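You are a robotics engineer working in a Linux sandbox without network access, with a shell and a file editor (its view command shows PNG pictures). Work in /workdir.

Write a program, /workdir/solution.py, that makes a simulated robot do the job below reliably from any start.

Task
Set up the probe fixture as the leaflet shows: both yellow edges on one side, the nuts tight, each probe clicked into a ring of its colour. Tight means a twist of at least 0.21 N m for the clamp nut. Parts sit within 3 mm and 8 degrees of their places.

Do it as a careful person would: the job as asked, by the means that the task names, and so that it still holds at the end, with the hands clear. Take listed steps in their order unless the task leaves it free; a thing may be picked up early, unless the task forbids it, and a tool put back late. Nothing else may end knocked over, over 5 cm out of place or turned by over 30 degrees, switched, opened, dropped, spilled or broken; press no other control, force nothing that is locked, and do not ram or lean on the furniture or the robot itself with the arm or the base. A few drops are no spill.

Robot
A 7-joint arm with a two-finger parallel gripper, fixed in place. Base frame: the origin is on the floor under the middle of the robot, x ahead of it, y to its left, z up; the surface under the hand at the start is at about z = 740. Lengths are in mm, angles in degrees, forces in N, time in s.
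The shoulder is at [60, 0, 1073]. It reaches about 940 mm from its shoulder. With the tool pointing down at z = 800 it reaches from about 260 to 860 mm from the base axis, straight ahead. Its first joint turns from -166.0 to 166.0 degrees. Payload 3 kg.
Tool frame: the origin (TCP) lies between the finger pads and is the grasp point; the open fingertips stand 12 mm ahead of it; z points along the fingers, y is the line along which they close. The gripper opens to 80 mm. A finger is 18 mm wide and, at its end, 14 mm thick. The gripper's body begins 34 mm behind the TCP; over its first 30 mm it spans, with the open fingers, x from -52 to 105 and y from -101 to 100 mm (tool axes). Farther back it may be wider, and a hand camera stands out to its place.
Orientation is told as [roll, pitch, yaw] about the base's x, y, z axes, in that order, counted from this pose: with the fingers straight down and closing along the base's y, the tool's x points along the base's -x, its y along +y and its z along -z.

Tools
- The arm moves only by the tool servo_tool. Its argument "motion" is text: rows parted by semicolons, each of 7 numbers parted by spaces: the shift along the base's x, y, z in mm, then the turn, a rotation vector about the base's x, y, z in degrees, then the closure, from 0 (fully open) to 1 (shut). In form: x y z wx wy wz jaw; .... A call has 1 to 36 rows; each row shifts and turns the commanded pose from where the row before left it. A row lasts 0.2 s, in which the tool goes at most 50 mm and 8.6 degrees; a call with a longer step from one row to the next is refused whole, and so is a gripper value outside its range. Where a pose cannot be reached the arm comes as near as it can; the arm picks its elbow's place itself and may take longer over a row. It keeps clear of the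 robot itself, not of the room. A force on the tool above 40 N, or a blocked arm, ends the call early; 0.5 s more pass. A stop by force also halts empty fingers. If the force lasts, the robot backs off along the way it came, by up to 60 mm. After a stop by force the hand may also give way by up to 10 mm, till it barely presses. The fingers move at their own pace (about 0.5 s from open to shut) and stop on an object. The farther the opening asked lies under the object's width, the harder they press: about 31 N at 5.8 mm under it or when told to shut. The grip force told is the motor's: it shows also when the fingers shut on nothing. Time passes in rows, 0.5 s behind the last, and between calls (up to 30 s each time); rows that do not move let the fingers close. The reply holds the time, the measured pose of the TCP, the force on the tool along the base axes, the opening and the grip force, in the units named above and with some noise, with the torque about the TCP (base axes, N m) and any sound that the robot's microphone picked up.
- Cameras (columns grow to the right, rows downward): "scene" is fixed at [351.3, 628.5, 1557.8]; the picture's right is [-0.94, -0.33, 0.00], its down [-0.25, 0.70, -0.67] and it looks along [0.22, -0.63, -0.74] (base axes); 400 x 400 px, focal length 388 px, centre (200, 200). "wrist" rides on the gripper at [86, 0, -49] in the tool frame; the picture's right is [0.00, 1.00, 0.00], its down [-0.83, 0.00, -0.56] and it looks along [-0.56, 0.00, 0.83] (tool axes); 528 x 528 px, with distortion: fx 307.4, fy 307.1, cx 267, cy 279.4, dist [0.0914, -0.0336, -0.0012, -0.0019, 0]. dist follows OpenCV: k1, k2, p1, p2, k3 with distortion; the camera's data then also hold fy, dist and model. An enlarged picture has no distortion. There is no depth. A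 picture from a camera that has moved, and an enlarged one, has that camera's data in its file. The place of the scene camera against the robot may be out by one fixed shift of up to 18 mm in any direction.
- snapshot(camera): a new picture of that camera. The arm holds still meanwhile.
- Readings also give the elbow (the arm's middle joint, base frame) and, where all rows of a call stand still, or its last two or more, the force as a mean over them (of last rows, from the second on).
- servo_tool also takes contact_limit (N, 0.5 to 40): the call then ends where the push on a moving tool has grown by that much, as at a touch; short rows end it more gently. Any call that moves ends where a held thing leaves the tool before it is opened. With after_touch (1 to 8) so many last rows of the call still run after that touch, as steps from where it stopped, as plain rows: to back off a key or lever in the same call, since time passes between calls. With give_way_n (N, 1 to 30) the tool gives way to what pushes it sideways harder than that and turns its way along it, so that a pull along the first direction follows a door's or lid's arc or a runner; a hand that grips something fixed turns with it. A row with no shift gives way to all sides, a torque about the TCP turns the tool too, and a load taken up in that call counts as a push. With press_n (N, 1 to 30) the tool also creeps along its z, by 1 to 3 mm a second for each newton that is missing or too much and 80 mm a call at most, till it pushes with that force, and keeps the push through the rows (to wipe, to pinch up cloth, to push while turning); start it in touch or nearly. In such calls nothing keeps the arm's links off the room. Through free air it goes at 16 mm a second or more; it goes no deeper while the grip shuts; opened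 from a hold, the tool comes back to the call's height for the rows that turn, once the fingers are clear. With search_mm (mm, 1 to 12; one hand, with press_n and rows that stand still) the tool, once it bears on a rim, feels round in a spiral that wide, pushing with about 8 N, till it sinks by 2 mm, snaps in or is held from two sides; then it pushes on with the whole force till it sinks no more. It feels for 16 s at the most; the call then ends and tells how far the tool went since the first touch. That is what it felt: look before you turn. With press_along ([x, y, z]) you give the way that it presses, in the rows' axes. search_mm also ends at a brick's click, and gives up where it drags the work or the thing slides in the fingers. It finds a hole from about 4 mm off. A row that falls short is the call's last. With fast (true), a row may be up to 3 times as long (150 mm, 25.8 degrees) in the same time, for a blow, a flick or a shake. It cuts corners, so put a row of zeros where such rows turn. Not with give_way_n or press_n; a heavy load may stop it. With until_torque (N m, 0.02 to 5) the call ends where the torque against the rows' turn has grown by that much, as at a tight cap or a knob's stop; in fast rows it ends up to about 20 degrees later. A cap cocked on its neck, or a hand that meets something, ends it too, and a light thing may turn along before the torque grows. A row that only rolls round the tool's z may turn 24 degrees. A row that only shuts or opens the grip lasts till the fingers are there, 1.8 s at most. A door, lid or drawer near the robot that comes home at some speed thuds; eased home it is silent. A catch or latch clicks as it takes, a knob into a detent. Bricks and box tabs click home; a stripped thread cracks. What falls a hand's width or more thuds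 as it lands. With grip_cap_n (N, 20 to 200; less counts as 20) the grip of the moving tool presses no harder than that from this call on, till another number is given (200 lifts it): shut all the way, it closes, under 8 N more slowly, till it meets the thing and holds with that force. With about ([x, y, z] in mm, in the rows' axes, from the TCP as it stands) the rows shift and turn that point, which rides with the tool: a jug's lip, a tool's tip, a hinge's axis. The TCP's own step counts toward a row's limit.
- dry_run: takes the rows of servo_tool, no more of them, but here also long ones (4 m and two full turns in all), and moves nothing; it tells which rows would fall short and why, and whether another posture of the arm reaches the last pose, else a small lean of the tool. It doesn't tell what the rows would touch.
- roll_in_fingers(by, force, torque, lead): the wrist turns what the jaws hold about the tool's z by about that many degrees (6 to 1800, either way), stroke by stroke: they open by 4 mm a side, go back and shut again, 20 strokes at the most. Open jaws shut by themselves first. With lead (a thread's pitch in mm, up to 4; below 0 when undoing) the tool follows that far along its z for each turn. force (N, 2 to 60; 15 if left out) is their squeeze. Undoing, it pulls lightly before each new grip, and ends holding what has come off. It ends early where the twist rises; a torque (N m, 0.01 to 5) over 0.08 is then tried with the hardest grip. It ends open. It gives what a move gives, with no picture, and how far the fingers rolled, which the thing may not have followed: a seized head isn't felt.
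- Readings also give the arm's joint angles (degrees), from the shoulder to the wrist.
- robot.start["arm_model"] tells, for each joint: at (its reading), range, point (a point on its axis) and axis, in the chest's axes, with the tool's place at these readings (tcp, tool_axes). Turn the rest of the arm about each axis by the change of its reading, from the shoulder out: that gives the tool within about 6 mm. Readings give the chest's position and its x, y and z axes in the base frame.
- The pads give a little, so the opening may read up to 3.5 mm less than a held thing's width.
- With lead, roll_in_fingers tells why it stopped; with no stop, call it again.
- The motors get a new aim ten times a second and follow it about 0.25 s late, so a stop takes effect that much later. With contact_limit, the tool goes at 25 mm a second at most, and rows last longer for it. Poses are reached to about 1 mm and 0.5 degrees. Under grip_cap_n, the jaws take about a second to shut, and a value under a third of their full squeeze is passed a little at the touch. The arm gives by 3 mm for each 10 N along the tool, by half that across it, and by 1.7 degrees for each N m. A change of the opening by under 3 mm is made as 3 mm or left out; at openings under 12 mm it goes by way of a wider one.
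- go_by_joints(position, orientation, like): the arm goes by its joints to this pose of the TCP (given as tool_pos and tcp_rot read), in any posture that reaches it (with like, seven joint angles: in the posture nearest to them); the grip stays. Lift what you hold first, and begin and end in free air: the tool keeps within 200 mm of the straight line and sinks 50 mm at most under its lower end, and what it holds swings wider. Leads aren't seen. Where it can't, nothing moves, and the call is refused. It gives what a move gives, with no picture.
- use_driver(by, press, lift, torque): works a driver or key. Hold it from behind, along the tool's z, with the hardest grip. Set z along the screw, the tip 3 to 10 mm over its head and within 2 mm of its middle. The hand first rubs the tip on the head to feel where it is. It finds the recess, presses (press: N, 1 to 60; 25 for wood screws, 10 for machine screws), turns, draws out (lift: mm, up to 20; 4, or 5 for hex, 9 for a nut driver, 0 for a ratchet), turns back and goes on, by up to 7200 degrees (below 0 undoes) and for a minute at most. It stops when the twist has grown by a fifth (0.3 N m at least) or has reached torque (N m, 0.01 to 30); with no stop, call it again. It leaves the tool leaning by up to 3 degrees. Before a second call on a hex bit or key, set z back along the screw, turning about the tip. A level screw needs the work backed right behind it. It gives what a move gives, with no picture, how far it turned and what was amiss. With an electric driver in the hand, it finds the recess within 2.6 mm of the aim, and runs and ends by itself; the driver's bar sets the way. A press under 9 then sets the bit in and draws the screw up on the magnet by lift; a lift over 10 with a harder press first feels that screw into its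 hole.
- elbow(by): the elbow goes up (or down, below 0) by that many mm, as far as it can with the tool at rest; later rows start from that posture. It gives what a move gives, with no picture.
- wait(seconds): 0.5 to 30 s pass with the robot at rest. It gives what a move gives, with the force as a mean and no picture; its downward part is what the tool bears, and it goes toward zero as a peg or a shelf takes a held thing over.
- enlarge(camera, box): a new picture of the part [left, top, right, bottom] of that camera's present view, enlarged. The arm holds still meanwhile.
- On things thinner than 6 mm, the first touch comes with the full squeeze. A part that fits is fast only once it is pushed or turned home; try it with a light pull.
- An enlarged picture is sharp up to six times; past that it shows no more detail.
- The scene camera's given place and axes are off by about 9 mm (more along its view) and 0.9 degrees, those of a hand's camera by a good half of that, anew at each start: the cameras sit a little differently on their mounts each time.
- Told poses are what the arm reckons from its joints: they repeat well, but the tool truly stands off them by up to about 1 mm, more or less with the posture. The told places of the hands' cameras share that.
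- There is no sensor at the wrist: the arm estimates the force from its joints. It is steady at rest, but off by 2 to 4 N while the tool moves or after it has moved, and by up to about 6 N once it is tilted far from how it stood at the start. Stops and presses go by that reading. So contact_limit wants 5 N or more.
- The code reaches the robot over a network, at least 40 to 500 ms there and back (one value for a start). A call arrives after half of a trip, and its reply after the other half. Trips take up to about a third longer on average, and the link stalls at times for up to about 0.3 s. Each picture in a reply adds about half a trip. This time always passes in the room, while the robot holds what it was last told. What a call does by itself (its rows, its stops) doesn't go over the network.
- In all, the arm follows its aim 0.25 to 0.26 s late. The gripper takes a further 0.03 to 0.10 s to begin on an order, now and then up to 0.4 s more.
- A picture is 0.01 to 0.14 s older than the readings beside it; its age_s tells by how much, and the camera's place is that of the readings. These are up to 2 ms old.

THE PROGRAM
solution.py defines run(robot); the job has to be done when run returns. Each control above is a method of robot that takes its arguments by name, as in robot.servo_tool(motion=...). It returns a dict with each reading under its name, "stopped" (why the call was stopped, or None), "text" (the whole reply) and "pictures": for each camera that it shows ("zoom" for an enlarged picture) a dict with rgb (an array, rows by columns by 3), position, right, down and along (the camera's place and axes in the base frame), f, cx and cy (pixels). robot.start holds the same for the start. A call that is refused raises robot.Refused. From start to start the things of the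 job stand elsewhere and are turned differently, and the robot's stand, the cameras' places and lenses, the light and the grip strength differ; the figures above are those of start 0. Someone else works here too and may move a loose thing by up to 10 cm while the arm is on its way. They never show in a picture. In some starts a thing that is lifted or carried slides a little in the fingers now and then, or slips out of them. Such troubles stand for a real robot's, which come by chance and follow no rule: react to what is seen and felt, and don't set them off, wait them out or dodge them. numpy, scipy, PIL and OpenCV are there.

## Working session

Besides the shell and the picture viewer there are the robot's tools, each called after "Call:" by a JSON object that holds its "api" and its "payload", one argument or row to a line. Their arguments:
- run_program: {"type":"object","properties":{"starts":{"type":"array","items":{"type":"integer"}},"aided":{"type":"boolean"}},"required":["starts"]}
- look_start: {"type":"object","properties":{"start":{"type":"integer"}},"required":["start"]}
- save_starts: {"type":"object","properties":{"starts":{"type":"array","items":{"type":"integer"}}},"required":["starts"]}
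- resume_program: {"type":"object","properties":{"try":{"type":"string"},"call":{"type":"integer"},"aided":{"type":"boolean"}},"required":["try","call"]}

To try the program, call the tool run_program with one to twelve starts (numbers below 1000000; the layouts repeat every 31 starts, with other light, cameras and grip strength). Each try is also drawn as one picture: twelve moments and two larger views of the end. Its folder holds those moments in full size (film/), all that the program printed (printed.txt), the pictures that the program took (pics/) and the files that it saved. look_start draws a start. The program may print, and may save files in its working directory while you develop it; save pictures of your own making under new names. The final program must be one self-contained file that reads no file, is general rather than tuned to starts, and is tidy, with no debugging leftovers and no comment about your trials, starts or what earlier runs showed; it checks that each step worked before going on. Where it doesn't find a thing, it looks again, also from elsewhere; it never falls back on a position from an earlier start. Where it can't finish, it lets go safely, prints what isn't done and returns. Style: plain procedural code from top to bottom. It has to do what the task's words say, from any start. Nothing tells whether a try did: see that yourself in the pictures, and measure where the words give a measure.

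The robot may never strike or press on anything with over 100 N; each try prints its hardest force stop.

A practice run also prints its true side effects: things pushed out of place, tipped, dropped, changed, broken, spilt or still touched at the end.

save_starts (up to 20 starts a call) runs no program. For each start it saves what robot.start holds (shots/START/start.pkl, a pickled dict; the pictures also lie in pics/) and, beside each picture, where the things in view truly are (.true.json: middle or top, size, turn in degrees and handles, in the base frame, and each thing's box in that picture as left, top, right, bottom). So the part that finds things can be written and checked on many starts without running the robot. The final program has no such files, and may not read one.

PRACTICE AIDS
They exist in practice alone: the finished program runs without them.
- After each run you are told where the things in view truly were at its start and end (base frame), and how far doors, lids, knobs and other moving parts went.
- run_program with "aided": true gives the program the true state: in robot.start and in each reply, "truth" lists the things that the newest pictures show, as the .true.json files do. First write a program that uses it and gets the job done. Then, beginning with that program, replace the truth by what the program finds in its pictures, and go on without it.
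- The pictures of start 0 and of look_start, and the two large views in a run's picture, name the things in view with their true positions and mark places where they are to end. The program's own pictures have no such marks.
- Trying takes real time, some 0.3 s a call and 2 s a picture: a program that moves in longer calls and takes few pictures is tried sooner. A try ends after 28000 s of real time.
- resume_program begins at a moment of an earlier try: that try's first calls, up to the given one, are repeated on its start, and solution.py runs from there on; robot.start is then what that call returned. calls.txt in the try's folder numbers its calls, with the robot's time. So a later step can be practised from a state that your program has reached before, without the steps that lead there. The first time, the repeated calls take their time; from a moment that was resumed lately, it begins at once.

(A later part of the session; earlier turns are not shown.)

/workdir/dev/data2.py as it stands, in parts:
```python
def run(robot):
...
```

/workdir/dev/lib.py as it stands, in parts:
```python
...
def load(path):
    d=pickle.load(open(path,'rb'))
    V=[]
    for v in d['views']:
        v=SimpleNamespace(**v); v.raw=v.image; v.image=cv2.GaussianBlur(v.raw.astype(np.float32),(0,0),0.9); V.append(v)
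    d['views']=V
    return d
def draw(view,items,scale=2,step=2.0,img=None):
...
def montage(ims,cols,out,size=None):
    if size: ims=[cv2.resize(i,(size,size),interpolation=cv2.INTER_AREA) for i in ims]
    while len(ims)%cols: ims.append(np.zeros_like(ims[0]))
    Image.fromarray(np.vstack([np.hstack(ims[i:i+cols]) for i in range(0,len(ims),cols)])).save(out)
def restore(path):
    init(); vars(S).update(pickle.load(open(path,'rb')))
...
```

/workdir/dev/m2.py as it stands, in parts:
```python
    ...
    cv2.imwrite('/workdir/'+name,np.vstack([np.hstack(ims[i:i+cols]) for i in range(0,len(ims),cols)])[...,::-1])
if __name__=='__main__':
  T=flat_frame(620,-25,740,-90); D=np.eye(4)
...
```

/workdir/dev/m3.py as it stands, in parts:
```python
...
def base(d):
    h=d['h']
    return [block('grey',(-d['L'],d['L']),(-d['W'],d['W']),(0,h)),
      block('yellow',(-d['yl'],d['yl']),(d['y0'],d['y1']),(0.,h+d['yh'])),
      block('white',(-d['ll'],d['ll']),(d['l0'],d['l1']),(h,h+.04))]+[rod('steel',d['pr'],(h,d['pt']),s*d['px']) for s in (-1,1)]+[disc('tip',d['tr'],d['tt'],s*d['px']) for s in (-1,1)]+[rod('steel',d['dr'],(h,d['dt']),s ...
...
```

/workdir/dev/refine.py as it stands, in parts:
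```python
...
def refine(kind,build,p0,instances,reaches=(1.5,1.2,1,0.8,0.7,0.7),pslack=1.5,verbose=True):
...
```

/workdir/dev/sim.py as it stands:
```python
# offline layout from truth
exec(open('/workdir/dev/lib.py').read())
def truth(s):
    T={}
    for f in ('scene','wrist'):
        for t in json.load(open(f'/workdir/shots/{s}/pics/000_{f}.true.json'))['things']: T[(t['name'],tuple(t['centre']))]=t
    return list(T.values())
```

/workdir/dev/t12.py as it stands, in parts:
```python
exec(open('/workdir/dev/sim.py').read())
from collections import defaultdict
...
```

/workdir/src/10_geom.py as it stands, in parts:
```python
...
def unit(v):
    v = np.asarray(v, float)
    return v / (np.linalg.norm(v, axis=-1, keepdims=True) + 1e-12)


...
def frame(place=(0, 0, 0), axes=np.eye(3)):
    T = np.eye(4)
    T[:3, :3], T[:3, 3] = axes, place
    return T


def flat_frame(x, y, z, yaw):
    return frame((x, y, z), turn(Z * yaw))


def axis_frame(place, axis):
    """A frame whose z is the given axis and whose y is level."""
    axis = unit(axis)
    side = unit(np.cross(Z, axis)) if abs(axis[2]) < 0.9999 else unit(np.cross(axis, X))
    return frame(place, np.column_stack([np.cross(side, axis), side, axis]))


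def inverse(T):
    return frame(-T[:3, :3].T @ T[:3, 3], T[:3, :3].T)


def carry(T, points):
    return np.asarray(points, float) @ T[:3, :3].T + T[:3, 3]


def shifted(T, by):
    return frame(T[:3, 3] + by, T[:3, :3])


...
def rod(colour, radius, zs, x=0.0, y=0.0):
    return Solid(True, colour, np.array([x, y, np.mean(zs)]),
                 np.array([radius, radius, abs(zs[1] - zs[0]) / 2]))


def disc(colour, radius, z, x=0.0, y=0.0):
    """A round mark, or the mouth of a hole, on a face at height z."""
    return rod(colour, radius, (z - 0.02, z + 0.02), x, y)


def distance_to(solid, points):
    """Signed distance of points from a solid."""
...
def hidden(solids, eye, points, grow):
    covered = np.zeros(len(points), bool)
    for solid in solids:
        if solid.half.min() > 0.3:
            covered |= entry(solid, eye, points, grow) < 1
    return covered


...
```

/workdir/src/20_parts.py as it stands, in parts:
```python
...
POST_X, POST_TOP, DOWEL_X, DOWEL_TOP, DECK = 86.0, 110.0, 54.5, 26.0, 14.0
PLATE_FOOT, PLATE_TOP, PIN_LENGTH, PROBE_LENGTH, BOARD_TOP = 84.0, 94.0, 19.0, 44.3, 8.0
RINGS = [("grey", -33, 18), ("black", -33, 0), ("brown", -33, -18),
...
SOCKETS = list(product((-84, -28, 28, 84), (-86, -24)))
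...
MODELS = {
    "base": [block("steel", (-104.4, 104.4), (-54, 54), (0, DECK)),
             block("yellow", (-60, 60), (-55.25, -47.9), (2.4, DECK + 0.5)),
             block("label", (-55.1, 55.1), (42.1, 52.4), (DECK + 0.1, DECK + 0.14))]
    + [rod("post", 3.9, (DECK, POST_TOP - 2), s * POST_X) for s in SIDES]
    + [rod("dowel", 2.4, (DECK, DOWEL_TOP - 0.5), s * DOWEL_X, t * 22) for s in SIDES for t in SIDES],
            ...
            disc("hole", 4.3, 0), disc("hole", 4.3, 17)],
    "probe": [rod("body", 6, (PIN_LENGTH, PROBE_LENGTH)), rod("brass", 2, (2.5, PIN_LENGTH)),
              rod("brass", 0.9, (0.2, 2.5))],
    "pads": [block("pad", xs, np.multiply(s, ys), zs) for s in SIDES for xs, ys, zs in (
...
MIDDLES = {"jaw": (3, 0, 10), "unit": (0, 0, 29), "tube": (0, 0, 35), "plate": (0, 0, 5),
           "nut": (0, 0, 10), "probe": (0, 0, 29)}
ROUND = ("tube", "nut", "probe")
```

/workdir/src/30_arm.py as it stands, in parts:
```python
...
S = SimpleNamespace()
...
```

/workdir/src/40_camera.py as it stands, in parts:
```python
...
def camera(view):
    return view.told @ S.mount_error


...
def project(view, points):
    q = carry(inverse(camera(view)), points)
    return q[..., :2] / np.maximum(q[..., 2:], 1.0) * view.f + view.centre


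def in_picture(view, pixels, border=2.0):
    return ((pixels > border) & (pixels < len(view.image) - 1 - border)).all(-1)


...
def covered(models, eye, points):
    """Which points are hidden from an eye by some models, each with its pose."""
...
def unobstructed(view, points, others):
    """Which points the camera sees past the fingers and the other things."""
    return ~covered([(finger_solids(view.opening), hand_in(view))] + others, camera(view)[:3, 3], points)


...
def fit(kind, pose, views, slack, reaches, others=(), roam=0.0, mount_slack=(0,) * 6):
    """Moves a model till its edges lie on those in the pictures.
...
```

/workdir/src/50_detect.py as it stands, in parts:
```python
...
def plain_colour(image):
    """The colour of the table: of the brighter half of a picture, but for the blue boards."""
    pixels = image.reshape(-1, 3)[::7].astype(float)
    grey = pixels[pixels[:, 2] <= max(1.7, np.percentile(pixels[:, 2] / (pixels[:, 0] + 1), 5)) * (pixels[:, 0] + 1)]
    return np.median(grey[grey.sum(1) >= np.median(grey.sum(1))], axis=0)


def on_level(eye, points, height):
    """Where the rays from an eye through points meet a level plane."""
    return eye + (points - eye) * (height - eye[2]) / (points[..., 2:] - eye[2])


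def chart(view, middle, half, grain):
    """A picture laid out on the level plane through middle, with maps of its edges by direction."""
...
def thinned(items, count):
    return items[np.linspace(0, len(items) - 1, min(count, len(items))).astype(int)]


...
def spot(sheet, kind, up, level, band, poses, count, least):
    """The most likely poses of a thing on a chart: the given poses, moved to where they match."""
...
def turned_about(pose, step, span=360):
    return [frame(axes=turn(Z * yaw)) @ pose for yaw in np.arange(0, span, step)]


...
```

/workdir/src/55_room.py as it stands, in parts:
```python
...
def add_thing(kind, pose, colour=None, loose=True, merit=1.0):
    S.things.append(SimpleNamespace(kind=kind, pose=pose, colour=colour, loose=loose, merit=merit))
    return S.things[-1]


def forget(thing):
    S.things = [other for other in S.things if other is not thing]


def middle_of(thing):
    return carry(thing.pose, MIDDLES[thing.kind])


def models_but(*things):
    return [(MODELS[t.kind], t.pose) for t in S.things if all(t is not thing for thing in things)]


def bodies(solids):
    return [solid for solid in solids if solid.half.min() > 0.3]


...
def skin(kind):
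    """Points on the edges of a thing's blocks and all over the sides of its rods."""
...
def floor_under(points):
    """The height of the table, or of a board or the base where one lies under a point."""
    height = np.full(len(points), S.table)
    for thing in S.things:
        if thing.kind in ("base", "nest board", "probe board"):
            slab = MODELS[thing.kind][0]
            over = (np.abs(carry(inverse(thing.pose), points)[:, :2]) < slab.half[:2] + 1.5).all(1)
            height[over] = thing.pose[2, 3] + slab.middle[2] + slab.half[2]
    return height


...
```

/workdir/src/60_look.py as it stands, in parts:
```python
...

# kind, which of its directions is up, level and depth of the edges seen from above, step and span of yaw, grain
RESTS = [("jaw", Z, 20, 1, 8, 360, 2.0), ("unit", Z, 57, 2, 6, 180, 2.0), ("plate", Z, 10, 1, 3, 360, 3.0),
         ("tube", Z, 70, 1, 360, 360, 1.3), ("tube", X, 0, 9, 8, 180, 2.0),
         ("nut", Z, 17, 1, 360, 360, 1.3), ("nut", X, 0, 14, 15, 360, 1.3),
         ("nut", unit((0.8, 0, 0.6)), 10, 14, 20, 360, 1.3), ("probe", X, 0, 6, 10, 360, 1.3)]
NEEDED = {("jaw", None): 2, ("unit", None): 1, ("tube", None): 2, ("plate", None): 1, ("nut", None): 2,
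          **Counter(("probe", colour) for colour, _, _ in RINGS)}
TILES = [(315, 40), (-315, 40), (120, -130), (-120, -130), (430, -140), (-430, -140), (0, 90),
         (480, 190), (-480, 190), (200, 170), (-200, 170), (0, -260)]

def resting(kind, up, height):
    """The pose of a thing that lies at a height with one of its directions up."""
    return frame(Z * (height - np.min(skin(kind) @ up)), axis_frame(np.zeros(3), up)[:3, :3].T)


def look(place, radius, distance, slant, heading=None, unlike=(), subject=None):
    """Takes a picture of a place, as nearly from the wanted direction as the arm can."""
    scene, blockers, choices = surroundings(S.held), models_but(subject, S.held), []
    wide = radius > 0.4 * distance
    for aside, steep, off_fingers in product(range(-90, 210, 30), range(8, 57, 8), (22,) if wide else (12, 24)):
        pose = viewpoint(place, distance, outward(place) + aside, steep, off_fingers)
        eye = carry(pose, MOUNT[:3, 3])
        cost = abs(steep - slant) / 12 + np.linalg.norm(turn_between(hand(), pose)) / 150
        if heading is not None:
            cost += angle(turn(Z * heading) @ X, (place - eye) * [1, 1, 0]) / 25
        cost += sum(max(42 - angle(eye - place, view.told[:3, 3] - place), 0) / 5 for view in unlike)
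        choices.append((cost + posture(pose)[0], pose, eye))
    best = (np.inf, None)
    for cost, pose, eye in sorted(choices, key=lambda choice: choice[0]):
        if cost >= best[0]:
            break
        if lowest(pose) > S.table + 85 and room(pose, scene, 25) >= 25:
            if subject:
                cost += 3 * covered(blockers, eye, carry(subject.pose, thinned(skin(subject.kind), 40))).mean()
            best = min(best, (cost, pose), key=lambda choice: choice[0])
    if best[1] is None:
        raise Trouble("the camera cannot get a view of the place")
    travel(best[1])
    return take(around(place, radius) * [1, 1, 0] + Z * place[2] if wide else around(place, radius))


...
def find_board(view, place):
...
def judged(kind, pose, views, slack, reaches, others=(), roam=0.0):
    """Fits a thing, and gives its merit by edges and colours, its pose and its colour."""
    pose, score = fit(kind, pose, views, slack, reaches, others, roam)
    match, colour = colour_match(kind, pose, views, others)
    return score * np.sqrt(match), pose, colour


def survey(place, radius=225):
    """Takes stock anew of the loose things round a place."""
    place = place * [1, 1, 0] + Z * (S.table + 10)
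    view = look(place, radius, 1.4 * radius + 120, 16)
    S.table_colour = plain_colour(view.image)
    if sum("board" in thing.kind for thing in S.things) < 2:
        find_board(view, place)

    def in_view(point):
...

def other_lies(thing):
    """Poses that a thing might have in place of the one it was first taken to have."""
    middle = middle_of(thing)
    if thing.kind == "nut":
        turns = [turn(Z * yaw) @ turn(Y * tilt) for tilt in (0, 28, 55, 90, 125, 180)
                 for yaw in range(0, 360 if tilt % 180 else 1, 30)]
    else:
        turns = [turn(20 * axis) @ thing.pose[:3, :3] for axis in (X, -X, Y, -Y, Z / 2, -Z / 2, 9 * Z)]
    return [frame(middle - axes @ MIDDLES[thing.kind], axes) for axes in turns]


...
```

View /workdir/m.png

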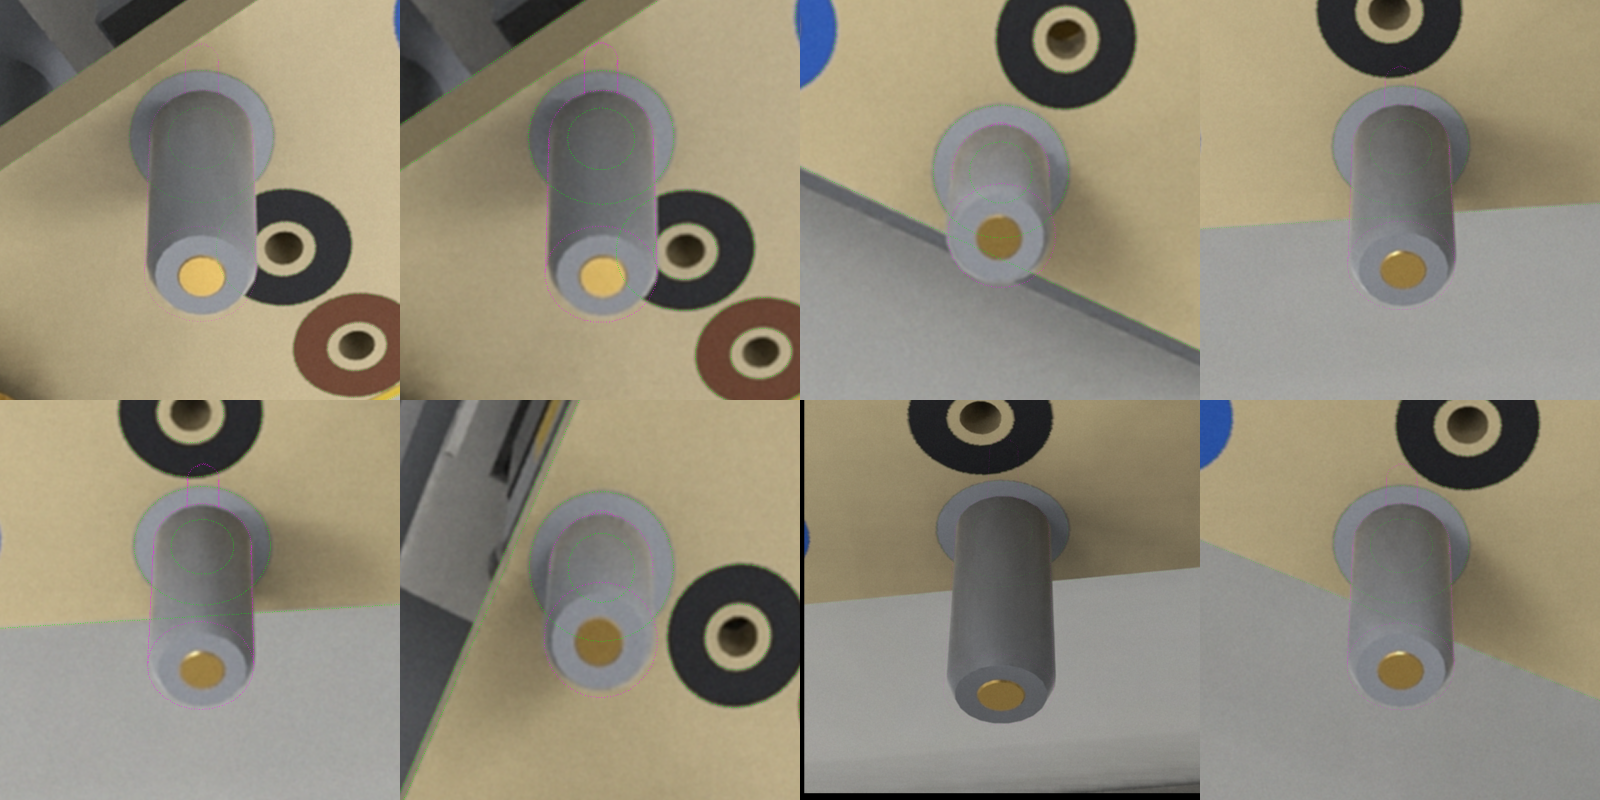

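```bash
cd /workdir; cat > dev/r6.py <<'EOF'
exec(open('/workdir/dev/refine.py').read())
restore('runs/021_start6/end.pkl'); D=S.mount_error; B=S.base.pose
V={v.n:v for v in load('runs/021_start6/views.pkl')['views']}
plate=[t for t in S.things if t.kind=='plate'][0]
I=[]
for n in (326,329,332,340,343,346,349,367,370,373,384,387,390,393):
    v=V[n]; P,s=fit('plate',plate.pose,[v],[1,1,1,.1,.1,.3],[2,1.5,1,.7],[(MODELS['probe'],plate.pose@frame((-33,18,-9)))],roam=4)
    I.append(([v],P@frame((-33,18,-9)),np.array([.05,.05,.02,.3,.3,0]),[(MODELS['plate'],P)],D))
def pose_of(loc_,z): 
    return B@axis_frame(np.array(loc_),np.array(z))
I.append(([V[277],V[280],V[283]],pose_of((367.1,57.6,13.5),(-1,-.09,.01)),np.array([2,2,2,3,3,3]),[],D))
I.append(([V[299],V[302],V[305]],pose_of((15,-120.6,5.5),(.86,-.5,.01)),np.array([2,2,2,3,3,3]),[],D))
def build(p): return [rod("body",p.r,(p.z0,p.z1)),rod("body",p.r2,(p.z1,p.z2)),disc("brass",p.r3,p.z3),rod("brass",p.rp,(p.zp,p.z0)),rod("brass",p.rt,(p.zt,p.zp))]
p,_=refine('probe',build,dict(r=6,z0=19,z1=42,r2=5,z2=44,r3=2.4,z3=44.5,rp=2,zp=2.5,rt=.9,zt=.2),I)
ims=[draw(i[0][0],[('probe',q)],2,.3) for i,q in list(zip(I,_))[-4:]]
montage(ims,2,'m.png',800)
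EOF
python dev/r6.py | tail -3
```

```text
met 0.848 r=5.97 z0=19.00 z1=42.20 r2=4.99 z2=44.94 r3=2.51 z3=44.85 rp=1.98 zp=2.21 rt=0.88 zt=0.13
met 0.848 r=5.97 z0=19.00 z1=42.19 r2=4.99 z2=44.94 r3=2.51 z3=44.85 rp=1.98 zp=2.23 rt=0.91 zt=0.15
sd r=0.01 z0=0.05 z1=0.10 r2=0.02 z2=0.05 r3=0.03 z3=0.06 rp=0.03 zp=0.11 rt=0.08 zt=0.09
```

View /workdir/m.png

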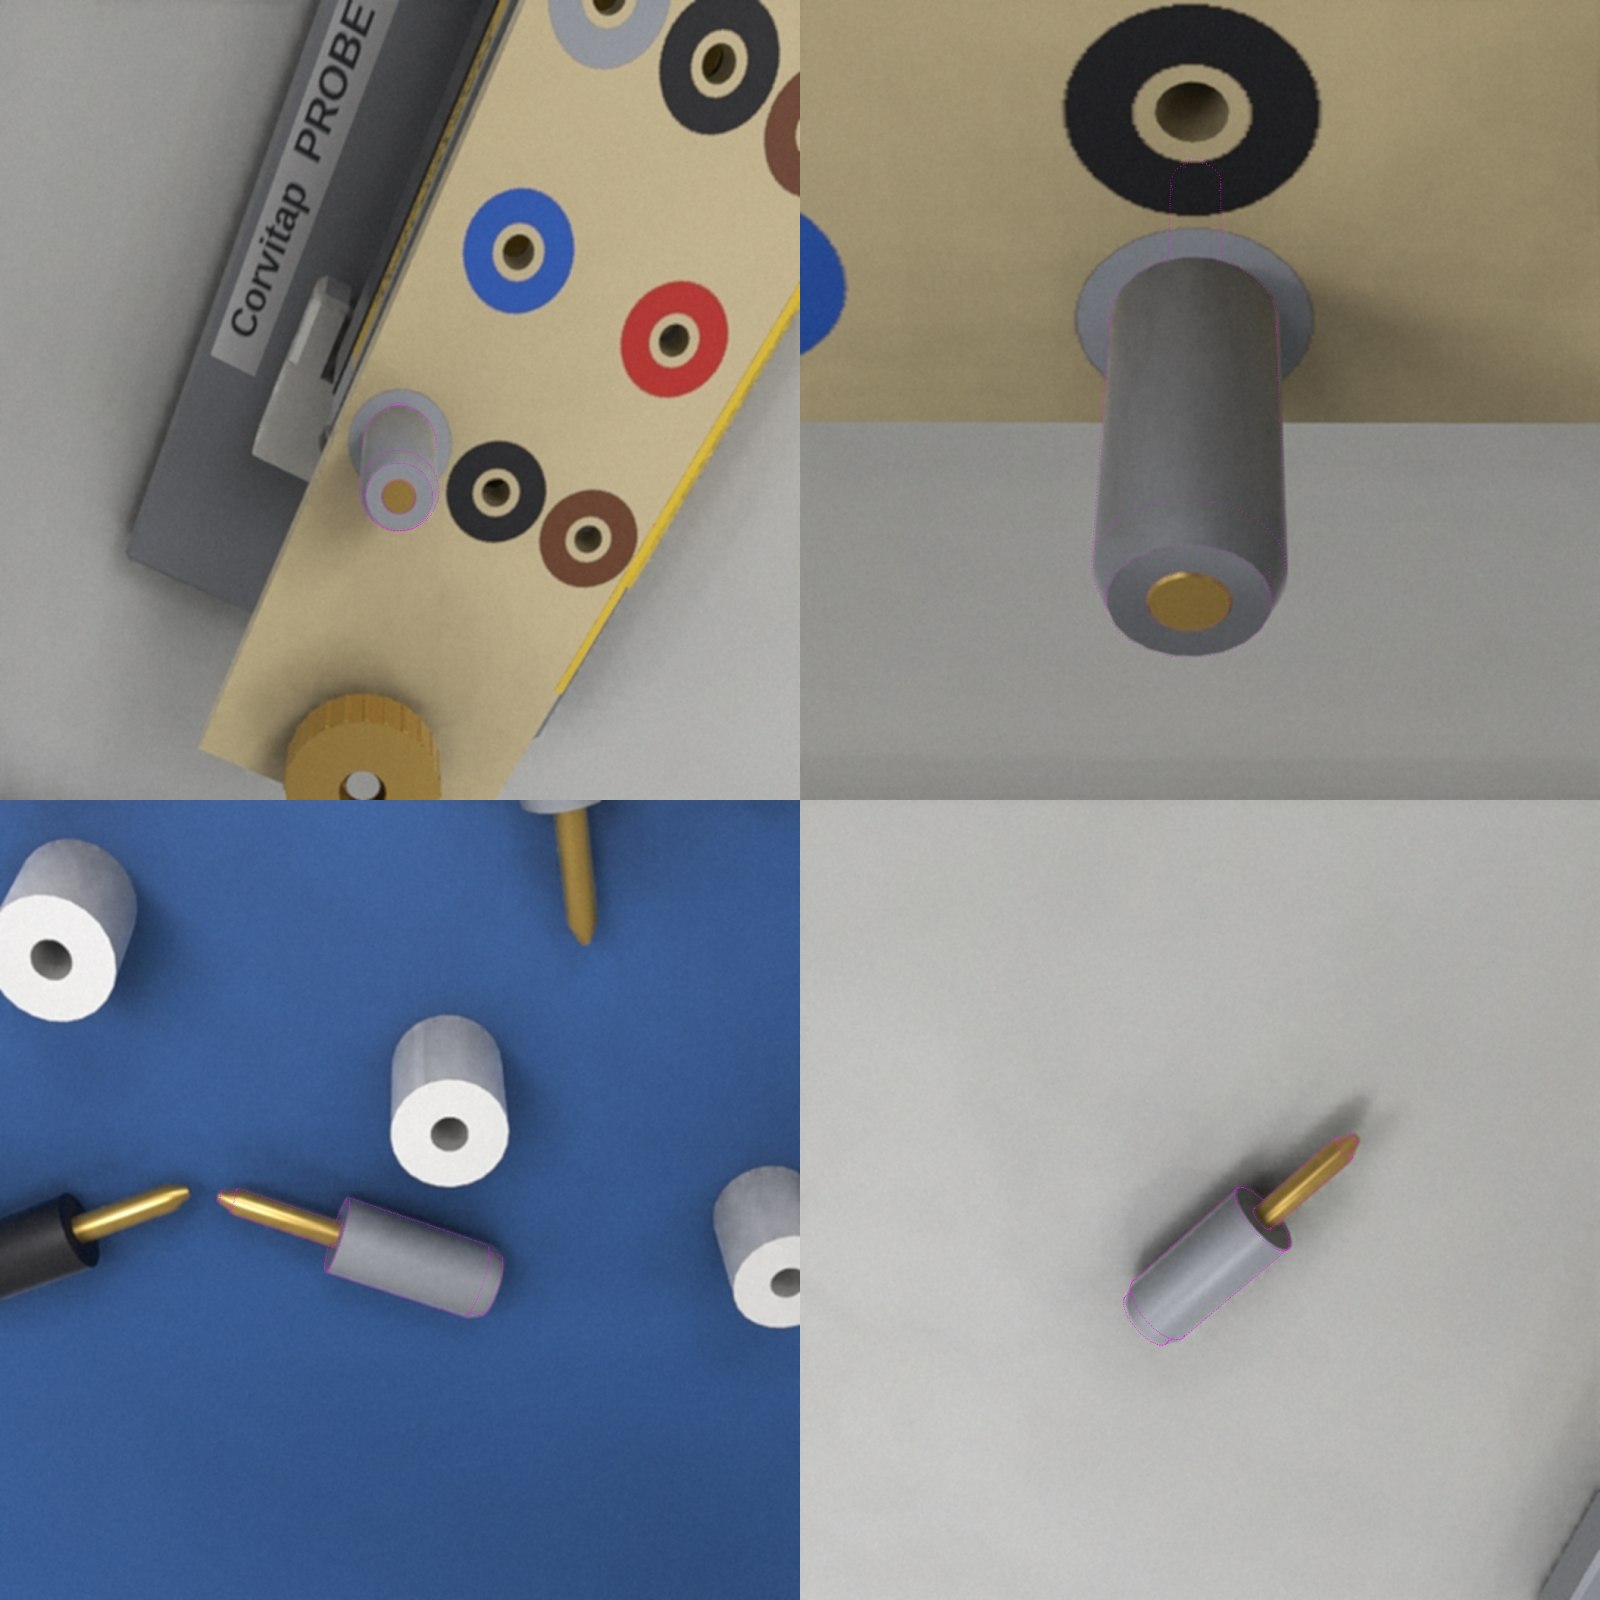

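```bash
cd /workdir; cp -r src dev/src_021; python - <<'EOF'
def sub(path,a,b,cnt=1):
    s=open(path).read(); assert a in s,(path,a); open(path,'w').write(s.replace(a,b,cnt))
def between(path,a,b,new):
    s=open(path).read(); i=s.index(a); j=s.index(b,i) if b else len(s); open(path,'w').write(s[:i]+new+s[j:])
sub('src/20_parts.py','''    "probe": [rod("body", 6, (PIN_LENGTH, PROBE_LENGTH)), rod("brass", 2, (2.5, PIN_LENGTH)),
              rod("brass", 0.9, (0.2, 2.5))],''','''    "probe": [rod("body", 6, (PIN_LENGTH, 42.2)), disc("body", 6, 42.2), rod("body", 5, (42.2, PROBE_LENGTH)),
              disc("brass", 2.5, PROBE_LENGTH), rod("brass", 2, (2.3, PIN_LENGTH)), rod("brass", 0.9, (0.2, 2.3))],''')
sub('src/20_parts.py','19.0, 44.3, 8.0','19.0, 45.0, 8.0')
sub('src/55_room.py','''    """The height of the table, or of a board or the base where one lies under a point."""
    height = np.full(len(points), S.table)
    for thing in S.things:
        if thing.kind in ("base", "nest board", "probe board"):
            slab = MODELS[thing.kind][0]
            over = (np.abs(carry(inverse(thing.pose), points)[:, :2]) < slab.half[:2] + 1.5).all(1)
            height[over] = thing.pose[2, 3] + slab.middle[2] + slab.half[2]
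''','''    """The height of the table, or of a board, the base or the mounted plate where one lies under a point."""
    height = np.full(len(points), S.table)
    for thing in S.things:
        if thing.kind in ("base", "nest board", "probe board", "plate") and not thing.loose:
            slab = MODELS[thing.kind][0]
            over = (np.abs(carry(inverse(thing.pose), points)[:, :2]) < slab.half[:2] + 1.5).all(1)
            over &= points[:, 2] > thing.pose[2, 3] - 20
            height[over] = np.maximum(height[over], thing.pose[2, 3] + slab.middle[2] + slab.half[2])
''')
between('src/60_look.py','# kind, which','NEEDED =','''# kind, which of its directions is up, level and depth of the edges seen from above, step and span of yaw, grain
RESTS = [("plate", Z, 10, 1, 3, 360, 3.0), ("unit", Z, 57, 2, 6, 180, 2.0), ("jaw", Z, 20, 1, 8, 360, 2.0),
         ("nut", Z, 17, 1, 360, 360, 1.3), ("nut", X, 0, 14, 15, 360, 1.3),
         ("nut", unit((0.8, 0, 0.6)), 10, 14, 20, 360, 1.3), ("probe", X, 0, 6, 10, 360, 1.3),
         ("tube", Z, 70, 1, 360, 360, 1.3), ("tube", X, 0, 9, 8, 180, 2.0)]
RARE_RESTS = [("jaw", X, 17, 8, 8, 180, 2.0), ("jaw", -X, 10, 1, 8, 180, 2.0), ("jaw", Y, 37, 1, 10, 360, 1.3),
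              ("unit", -Z, 0, 1, 6, 180, 2.0), ("unit", X, 43, 1, 6, 360, 2.0), ("unit", Y, 27, 1, 6, 360, 2.0),
              ("unit", -Y, 27, 1, 6, 360, 2.0), ("nut", -Z, -3, 4, 360, 360, 1.3), ("probe", -Z, -10, 10, 360, 360, 1.3)]
''')
between('src/60_look.py','def survey(','def other_lies','''def survey(place, radius=225, wanted=None):
    """Takes stock anew of the loose things on a level round a place, and searches harder for a wanted kind."""
    level, place = place[2], place + Z * 10
    view = look(place, radius, 1.4 * radius + 120, 16)
    eye, S.table_colour = camera(view)[:3, 3], plain_colour(view.image)
    if sum("board" in thing.kind for thing in S.things) < 2:
        find_board(view, place)

    def in_view(point):
        return (np.abs(point - place)[:2].max() < radius and in_picture(view, project(view, point), 25)
                and unobstructed(view, point[None], [])[0])

    found = []
    for thing in [t for t in S.things if t.loose and in_view(middle_of(t))]:
        merit = judged(thing.kind, thing.pose, [view], [2, 2, 3, 4, 4, 4], [3, 2, 1.2], models_but(thing))[0]
        there = merit > 0.4 or obscured(thing, view) > 0.4
        if not there or thing.merit < SURE:
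            forget(thing)
            found += [(thing.merit, thing.pose, thing.colour, thing.kind)] * there
    fixed = [(MODELS[thing.kind], thing.pose) for thing in S.things if not thing.loose]
    sheets = {grain: chart(view, place, radius + 25, grain) for *_, grain in RESTS}
    for kind, up, top, band, step, span, grain in RESTS + [rest for rest in RARE_RESTS if rest[0] == wanted]:
        poses = turned_about(resting(kind, up, level + 4), step, span)
        guesses = [grounded(kind, pose, eye) for _, pose in spot(sheets[grain], kind, up, top, band, poses, 40, 0.22)]
        guesses = [pose for pose in guesses if in_view(carry(pose, MIDDLES[kind]))
                   and not explained(kind, pose, 1.0, eye)][:20 if kind == "probe" else 6]
        if kind == "jaw":
            guesses += [turned_round(kind, pose) for pose in guesses]
        if kind == "probe":
            guesses += [board.pose @ frame((x, y, 28 - PIN_LENGTH)) for board in S.things for x, y in SOCKETS
                        if board.kind == "probe board" and in_view(carry(board.pose, (x, y, 38)))]
        found += [(*judged(kind, pose, [view], [3, 3, 3, 6, 6, 6], [2.5, 2, 1.5, 1.2], fixed), kind) for pose in guesses]
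        admit([find for find in found if find[0] > 0.72], eye)
    admit([find for find in found if find[0] > (0.33 if find[3] == wanted else 0.42)], eye)


def grounded(kind, pose, eye):
    """A pose slid along the line of sight till the thing rests on what is under it."""
    middle = carry(pose, MIDDLES[kind])
    drop = carry(pose, skin(kind))[:, 2].min() - floor_under(middle[None])[0]
    return shifted(pose, on_level(eye, middle, middle[2] - drop) - middle)


def turned_round(kind, pose):
    middle = frame(carry(pose, MIDDLES[kind]))
    return middle @ flat_frame(0, 0, 0, 180) @ inverse(middle) @ pose


def obscured(thing, view):
    """The share of a thing that other things hide from a view."""
    return 1 - unobstructed(view, carry(thing.pose, thinned(skin(thing.kind), 40)), models_but(thing)).mean()


def admit(finds, eye):
    """Adds finds to the known things, and drops doubtful ones of a kind that is complete."""
    for merit, pose, colour, kind in sorted(finds, key=lambda find: -find[0]):
        if not explained(kind, pose, merit, eye):
            add_thing(kind, pose, colour, merit=merit)
    sure = Counter((thing.kind, thing.colour) for thing in S.things if thing.merit > SURE)
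    S.things = [t for t in S.things if t.merit > SURE or sure[t.kind, t.colour] < NEEDED.get((t.kind, t.colour), 0)]


def explained(kind, pose, merit, eye):
    """Whether what was taken for a thing is rather a part of one that is known."""
    middle = carry(pose, MIDDLES[kind])
    beneath = on_level(eye, middle, max(middle[2] - 12, floor_under(middle[None])[0] + 2))
    points = carry(pose, thinned(skin(kind), 100))
    for thing in S.things:
        back = inverse(thing.pose)
        if thing.kind == kind and np.linalg.norm(middle_of(thing) - middle) < 11:
            return True
        if thing.kind in MIDDLES and np.linalg.norm(middle_of(thing) - middle) < 150:
            solids = bodies(MODELS[thing.kind])
            if any(np.mean(distance_to(solid, carry(back, points)) < -2) > 0.1 for solid in solids):
                return True
            if kind != "plate" and merit < 0.85 and hidden(solids, carry(back, eye), carry(back, middle)[None], -2)[0]:
                return True
        for label in [solid for solid in MODELS[thing.kind] if solid.colour == "label"]:
            under = carry(back, on_level(eye, middle, carry(thing.pose, label.middle)[2]))
            if kind in ("tube", "jaw") and merit < 0.72 and distance_to(label, under) < 6:
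                return True
    return merit < 0.7 and covered(models_but(), eye, beneath[None])[0]


def stock(kind, colour, least=0.0):
    things = [t for t in S.things if t.loose and (t.kind, t.colour) == (kind, colour) and t.merit > least]
    return sorted(things, key=lambda thing: -thing.merit)


def take_stock():
    for x, y in TILES[:7]:
        survey(carry(S.base.pose, (x, y, 0)))
        if all(len(stock(*key, SURE)) >= count for key, count in NEEDED.items()):
            break


''')
sub('src/60_look.py','TILES = [','SURE = 0.6\nTILES = [')
EOF
cat > dev/bench.py <<'EOF'
exec(open('/workdir/dev/sim.py').read())
import re
def bench(run,verbose=False):
    s=int(run.split('start')[1]); restore(run+'/end.pkl'); S.held=None
    V={v.n:v for v in load(run+'/views.pkl')['views']}
    log=open(run+'/log.txt').read().split('== done')[0]
    sv=[(int(n),[float(x) for x in p.split()]) for n,p in re.findall(r'\[(\d+)\] survey \[([^\]]*)\]',log)]
    S.things=[t for t in S.things if t.kind in('base','leaflet')]; S.base=S.things[0]
    T=truth(s%31)
    for f in glob.glob(f'runs/*_start{s}/truth.pkl'): T+=pickle.load(open(f,'rb'))
    T={(t['name'],tuple(t['centre'])):t for t in T if t['name'].split()[-1] in MIDDLES}.values()
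    t0=time.time(); out=[]
    for n,p in sv:
        globals()['look']=lambda *a,**k:V[n]
        survey(carry(S.base.pose,(p[0],p[1],0)))
        done=all(len(stock(*key, .6)) >= count for key, count in NEEDED.items())
        if verbose: out.append(draw(V[n],[(t.kind,t.pose,(0,255,0)) for t in S.things if t.loose],1,1))
        if done: break
    left=[t for t in S.things if t.loose]; miss=[]; ms=[]
    for t in T:
        k=t['name'].split()[-1]; col=t['name'].split()[0] if k=='probe' else None
        m=[x for x in left if (x.kind,x.colour)==(k,col) and np.linalg.norm(middle_of(x)-t['centre'])<14]
        if m: left=[x for x in left if x is not m[0]]; ms.append((round(m[0].merit,2),col or k))
        else: miss.append((t['name'],t['centre']))
    print(run[5:],f'{[x[0] for x in sv].index(n)+1}/{len(sv)}',f'{time.time()-t0:.0f}s','weak',[(float(a),b) for a,b in sorted(ms) if a<.62],'MISS',miss,'PHANTOM',[(x.colour or x.kind,round(float(x.merit),2),middle_of(x).round().tolist()) for x in left],flush=True)
    return out
if __name__=='__main__':
    runs=sys.argv[1:]
    for r in runs:
        out=bench(r,len(runs)==1)
    if out: montage(out,3,'m.png')
EOF
(python dev/bench.py runs/021_start{0,1,4,6} > b1.txt 2>&1 &) ; python dev/bench.py runs/022_start{7,15,26,28}; sleep 5; cat b1.txt
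```

```text
Traceback (most recent call last):
  File "/workdir/dev/bench.py", line 30, in <module>
    out=bench(r,len(runs)==1)
  File "/workdir/dev/bench.py", line 15, in bench
    survey(carry(S.base.pose,(p[0],p[1],0)))
    ~~~~~~^^^^^^^^^^^^^^^^^^^^^^^^^^^^^^^^^^
  File "<string>", line 1000, in survey
TypeError: can't multiply sequence by non-int of type 'numpy.bool'Traceback (most recent call last):
  File "/workdir/dev/bench.py", line 30, in <module>
    out=bench(r,len(runs)==1)
  File "/workdir/dev/bench.py", line 15, in bench
    survey(carry(S.base.pose,(p[0],p[1],0)))
    ~~~~~~^^^^^^^^^^^^^^^^^^^^^^^^^^^^^^^^^^
  File "<string>", line 1000, in survey
TypeError: can't multiply sequence by non-int of type 'numpy.bool'
```

```bash
cd /workdir; cat > dev/ed.py <<'EOF'
def sub(path,a,b,cnt=1):
    path='/workdir/src/'+path if not path.startswith('dev') else '/workdir/'+path
    s=open(path).read(); assert a in s,(path,a); open(path,'w').write(s.replace(a,b,cnt))
def between(path,a,b,new):
    path='/workdir/src/'+path if not path.startswith('dev') else '/workdir/'+path
    s=open(path).read(); i=s.index(a); j=s.index(b,i) if b else len(s); open(path,'w').write(s[:i]+new+s[j:])
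EOF
python - <<'EOF'
exec(open('dev/ed.py').read())
sub('60_look.py','''        if not there or thing.merit < SURE:
            forget(thing)
            found += [(thing.merit, thing.pose, thing.colour, thing.kind)] * there
''','''        if not there or thing.merit < SURE:
            forget(thing)
        if there and thing.merit < SURE:
            found.append((thing.merit, thing.pose, thing.colour, thing.kind))
''')
EOF
export OMP_NUM_THREADS=1 OPENBLAS_NUM_THREADS=1; python dev/bench.py runs/021_start{0,1,4,6} > b1.txt 2>&1 & python dev/bench.py runs/022_start{7,15,26,28}; wait; cat b1.txt
```

```text
022_start7 4/4 22s weak [(0.61, 'grey')] MISS [('spacer tube', [639.0, 451.0, 748.0])] PHANTOM []
022_start15 7/7 33s weak [(0.48, 'tube'), (0.61, 'brown')] MISS [] PHANTOM [('grey', 0.68, [565.0, -95.0, 745.0])]
022_start26 7/7 35s weak [(0.46, 'tube'), (0.57, 'plate'), (0.58, 'blue')] MISS [('spacer tube', [222.0, 784.0, 748.0])] PHANTOM []
022_start28 3/3 16s weak [(0.6, 'nut')] MISS [] PHANTOM [('jaw', 0.71, [832.0, -283.0, 749.0])]
021_start0 4/4 22s weak [(0.58, 'red')] MISS [] PHANTOM []
021_start1 7/7 34s weak [] MISS [('red probe', [576.0, -337.0, 754.0])] PHANTOM [('grey', 0.84, [565.0, -148.0, 745.0]), ('jaw', 0.73, [871.0, -83.0, 749.0])]
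021_start4 3/3 16s weak [(0.61, 'grey')] MISS [] PHANTOM []
021_start6 3/3 15s weak [(0.59, 'brown')] MISS [] PHANTOM []
```

```bash
cd /workdir; cat > dev/t15.py <<'EOF'
exec(open('/workdir/dev/bench.py').read().split("if __name__")[0])
a=bench('runs/021_start1',True); b=bench('runs/022_start7',True); c=bench('runs/022_start26',True)
montage([a[-1],a[4],b[1],b[3],c[1],c[5]],3,'m.png')
EOF
python dev/t15.py >/dev/null
```

```text
(no output)
```

View /workdir/m.png

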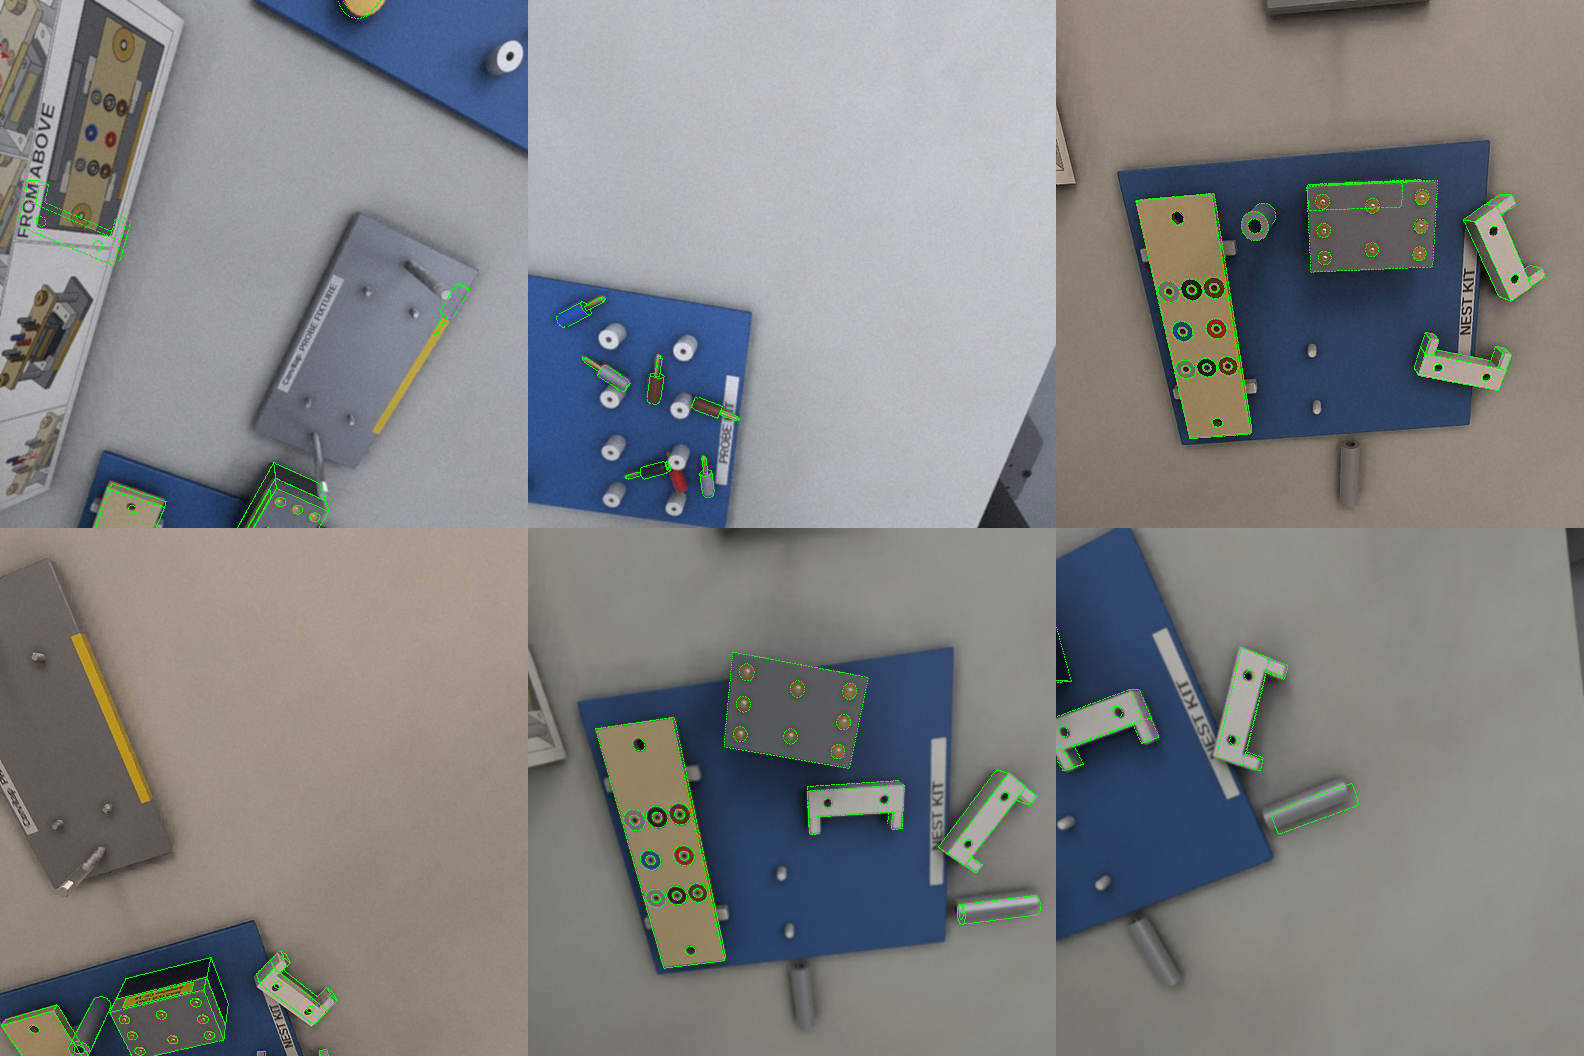

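```bash
cd /workdir; cat > dev/t16.py <<'EOF'
exec(open('/workdir/dev/bench.py').read().split("if __name__")[0])
for run,n,xy,c in (('runs/022_start7',21,(-315,40),(639,451,748)),('runs/022_start26',21,(-315,40),(222,784,748)),('runs/022_start26',33,(-430,-140),(145,600,748))):
    bench(run); view={v.n:v for v in load(run+'/views.pkl')['views']}[n]; S.table_colour=plain_colour(view.image); eye=camera(view)[:3,3]
    S.things=[t for t in S.things if t.kind!='tube']
    sh=chart(view,carry(S.base.pose,(*xy,10)),250,2.0)
    for sc,p in spot(sh,'tube',X,0,9,turned_about(resting('tube',X,S.table+4),8,180),40,.22):
        p=grounded('tube',p,eye)
        if not explained('tube',p,1.0,eye): print(round(sc,2),(carry(p,MIDDLES['tube'])-c).round(),[bool(explained('tube',p,m,eye)) for m in (.8,0)],round(judged('tube',p,[view],[3,3,3,6,6,6],[2.5,2,1.5,1.2])[0],2)) if sc>.38 else 0
EOF
python dev/t16.py | cut -c1-150
```

```text
022_start7 4/4 18s weak [(0.61, 'grey')] MISS [('spacer tube', [639.0, 451.0, 748.0])] PHANTOM []
0.59 [-105. -157.    9.] [False, True] 0.34
0.52 [-147. -215.    1.] [False, False] 0.25
0.46 [-107. -177.    9.] [False, True] 0.46
0.45 [-138. -172.    1.] [False, True] 0.35
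0.43 [1. 4. 1.] [False, False] 0.52
0.43 [-107. -202.    9.] [False, True] 0.32
0.42 [-125. -142.    1.] [False, False] 0.33
0.41 [  3. -12.   1.] [False, False] 0.31
0.39 [-107. -212.    9.] [False, True] 0.32
022_start26 7/7 25s weak [(0.46, 'tube'), (0.57, 'plate'), (0.58, 'blue')] MISS [('spacer tube', [222.0, 784.0, 748.0])] PHANTOM []
0.53 [ -86. -182.   -1.] [False, False] 0.46
0.53 [  42. -226.    7.] [False, True] 0.37
0.52 [   6. -191.    7.] [False, True] 0.28
0.52 [ -25. -186.   -1.] [False, False] 0.28
0.51 [ -29. -228.   -1.] [False, False] 0.27
0.45 [ -64. -186.   -1.] [False, False] 0.34
0.44 [-3.  2. -1.] [False, False] 0.75
0.44 [ 5. -4. -1.] [False, False] 0.55
0.43 [  28. -214.    7.] [False, True] 0.19
022_start26 7/7 25s weak [(0.46, 'tube'), (0.57, 'plate'), (0.58, 'blue')] MISS [('spacer tube', [222.0, 784.0, 748.0])] PHANTOM []
0.67 [-0.  1. -1.] [False, False] 0.42
0.56 [118. -44.   7.] [False, True] 0.21
0.52 [79. -8.  7.] [False, True] 0.69
0.5 [52. -1. -1.] [False, False] 0.32
0.47 [ 72. 184.  -1.] [False, False] 0.42
0.43 [101. -30.   7.] [False, True] 0.54
```

```bash
cd /workdir; python - <<'EOF'
exec(open('dev/ed.py').read())
sub('60_look.py','there = merit > 0.4 or obscured(thing, view) > 0.4','there = merit > 0.27 or obscured(thing.kind, thing.pose, eye, models_but(thing)) > 0.25')
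sub('60_look.py','[:20 if kind == "probe" else 6]','[:20 if kind in ROUND else 6]')
between('60_look.py','def obscured','def admit','''def obscured(kind, pose, eye, others):
    """The share of a thing's upper half that other things hide from an eye."""
    points = carry(pose, thinned(skin(kind), 60))
    return covered(others, eye, points[points[:, 2] >= np.median(points[:, 2])]).mean()


''')
sub('60_look.py','''            if kind != "plate" and merit < 0.85 and hidden(solids, carry(back, eye), carry(back, middle)[None], -2)[0]:
                return True
''','')
sub('60_look.py','''    return merit < 0.7 and covered(models_but(), eye, beneath[None])[0]''','''    return (obscured(kind, pose, eye, models_but()) > 0.45
            or merit < 0.7 and covered(models_but(), eye, beneath[None])[0])''')
sub('60_look.py','''cost += 3 * covered(blockers, eye, carry(subject.pose, thinned(skin(subject.kind), 40))).mean()''','''cost += 4 * obscured(subject.kind, subject.pose, eye, blockers)''')
EOF
export OMP_NUM_THREADS=1 OPENBLAS_NUM_THREADS=1; python dev/bench.py runs/021_start{0,1,4,6} > b1.txt 2>&1 & python dev/bench.py runs/022_start{7,15,26,28}; wait; cat b1.txt
```

```text
022_start7 4/4 24s weak [(0.52, 'tube'), (0.61, 'grey')] MISS [] PHANTOM [('tube', 0.46, [661.0, -102.0, 762.0]), ('tube', 0.43, [595.0, 66.0, 762.0])]
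022_start15 7/7 33s weak [(0.48, 'tube'), (0.61, 'brown')] MISS [] PHANTOM [('tube', 0.49, [638.0, -120.0, 762.0]), ('tube', 0.46, [643.0, 69.0, 763.0])]
022_start26 7/7 40s weak [(0.46, 'tube'), (0.57, 'plate'), (0.58, 'blue')] MISS [] PHANTOM [('tube', 0.42, [520.0, 696.0, 748.0]), ('tube', 0.54, [545.0, 342.0, 762.0]), ('tube', 0.46, [611.0, 403.0, 760.0])]
022_start28 3/3 19s weak [(0.6, 'nut')] MISS [] PHANTOM [('tube', 0.71, [824.0, -273.0, 749.0])]
021_start0 4/4 24s weak [(0.58, 'red')] MISS [] PHANTOM []
021_start1 6/7 27s weak [] MISS [] PHANTOM []
021_start4 3/3 17s weak [(0.61, 'grey')] MISS [] PHANTOM []
021_start6 3/3 18s weak [(0.59, 'brown')] MISS [] PHANTOM []
```

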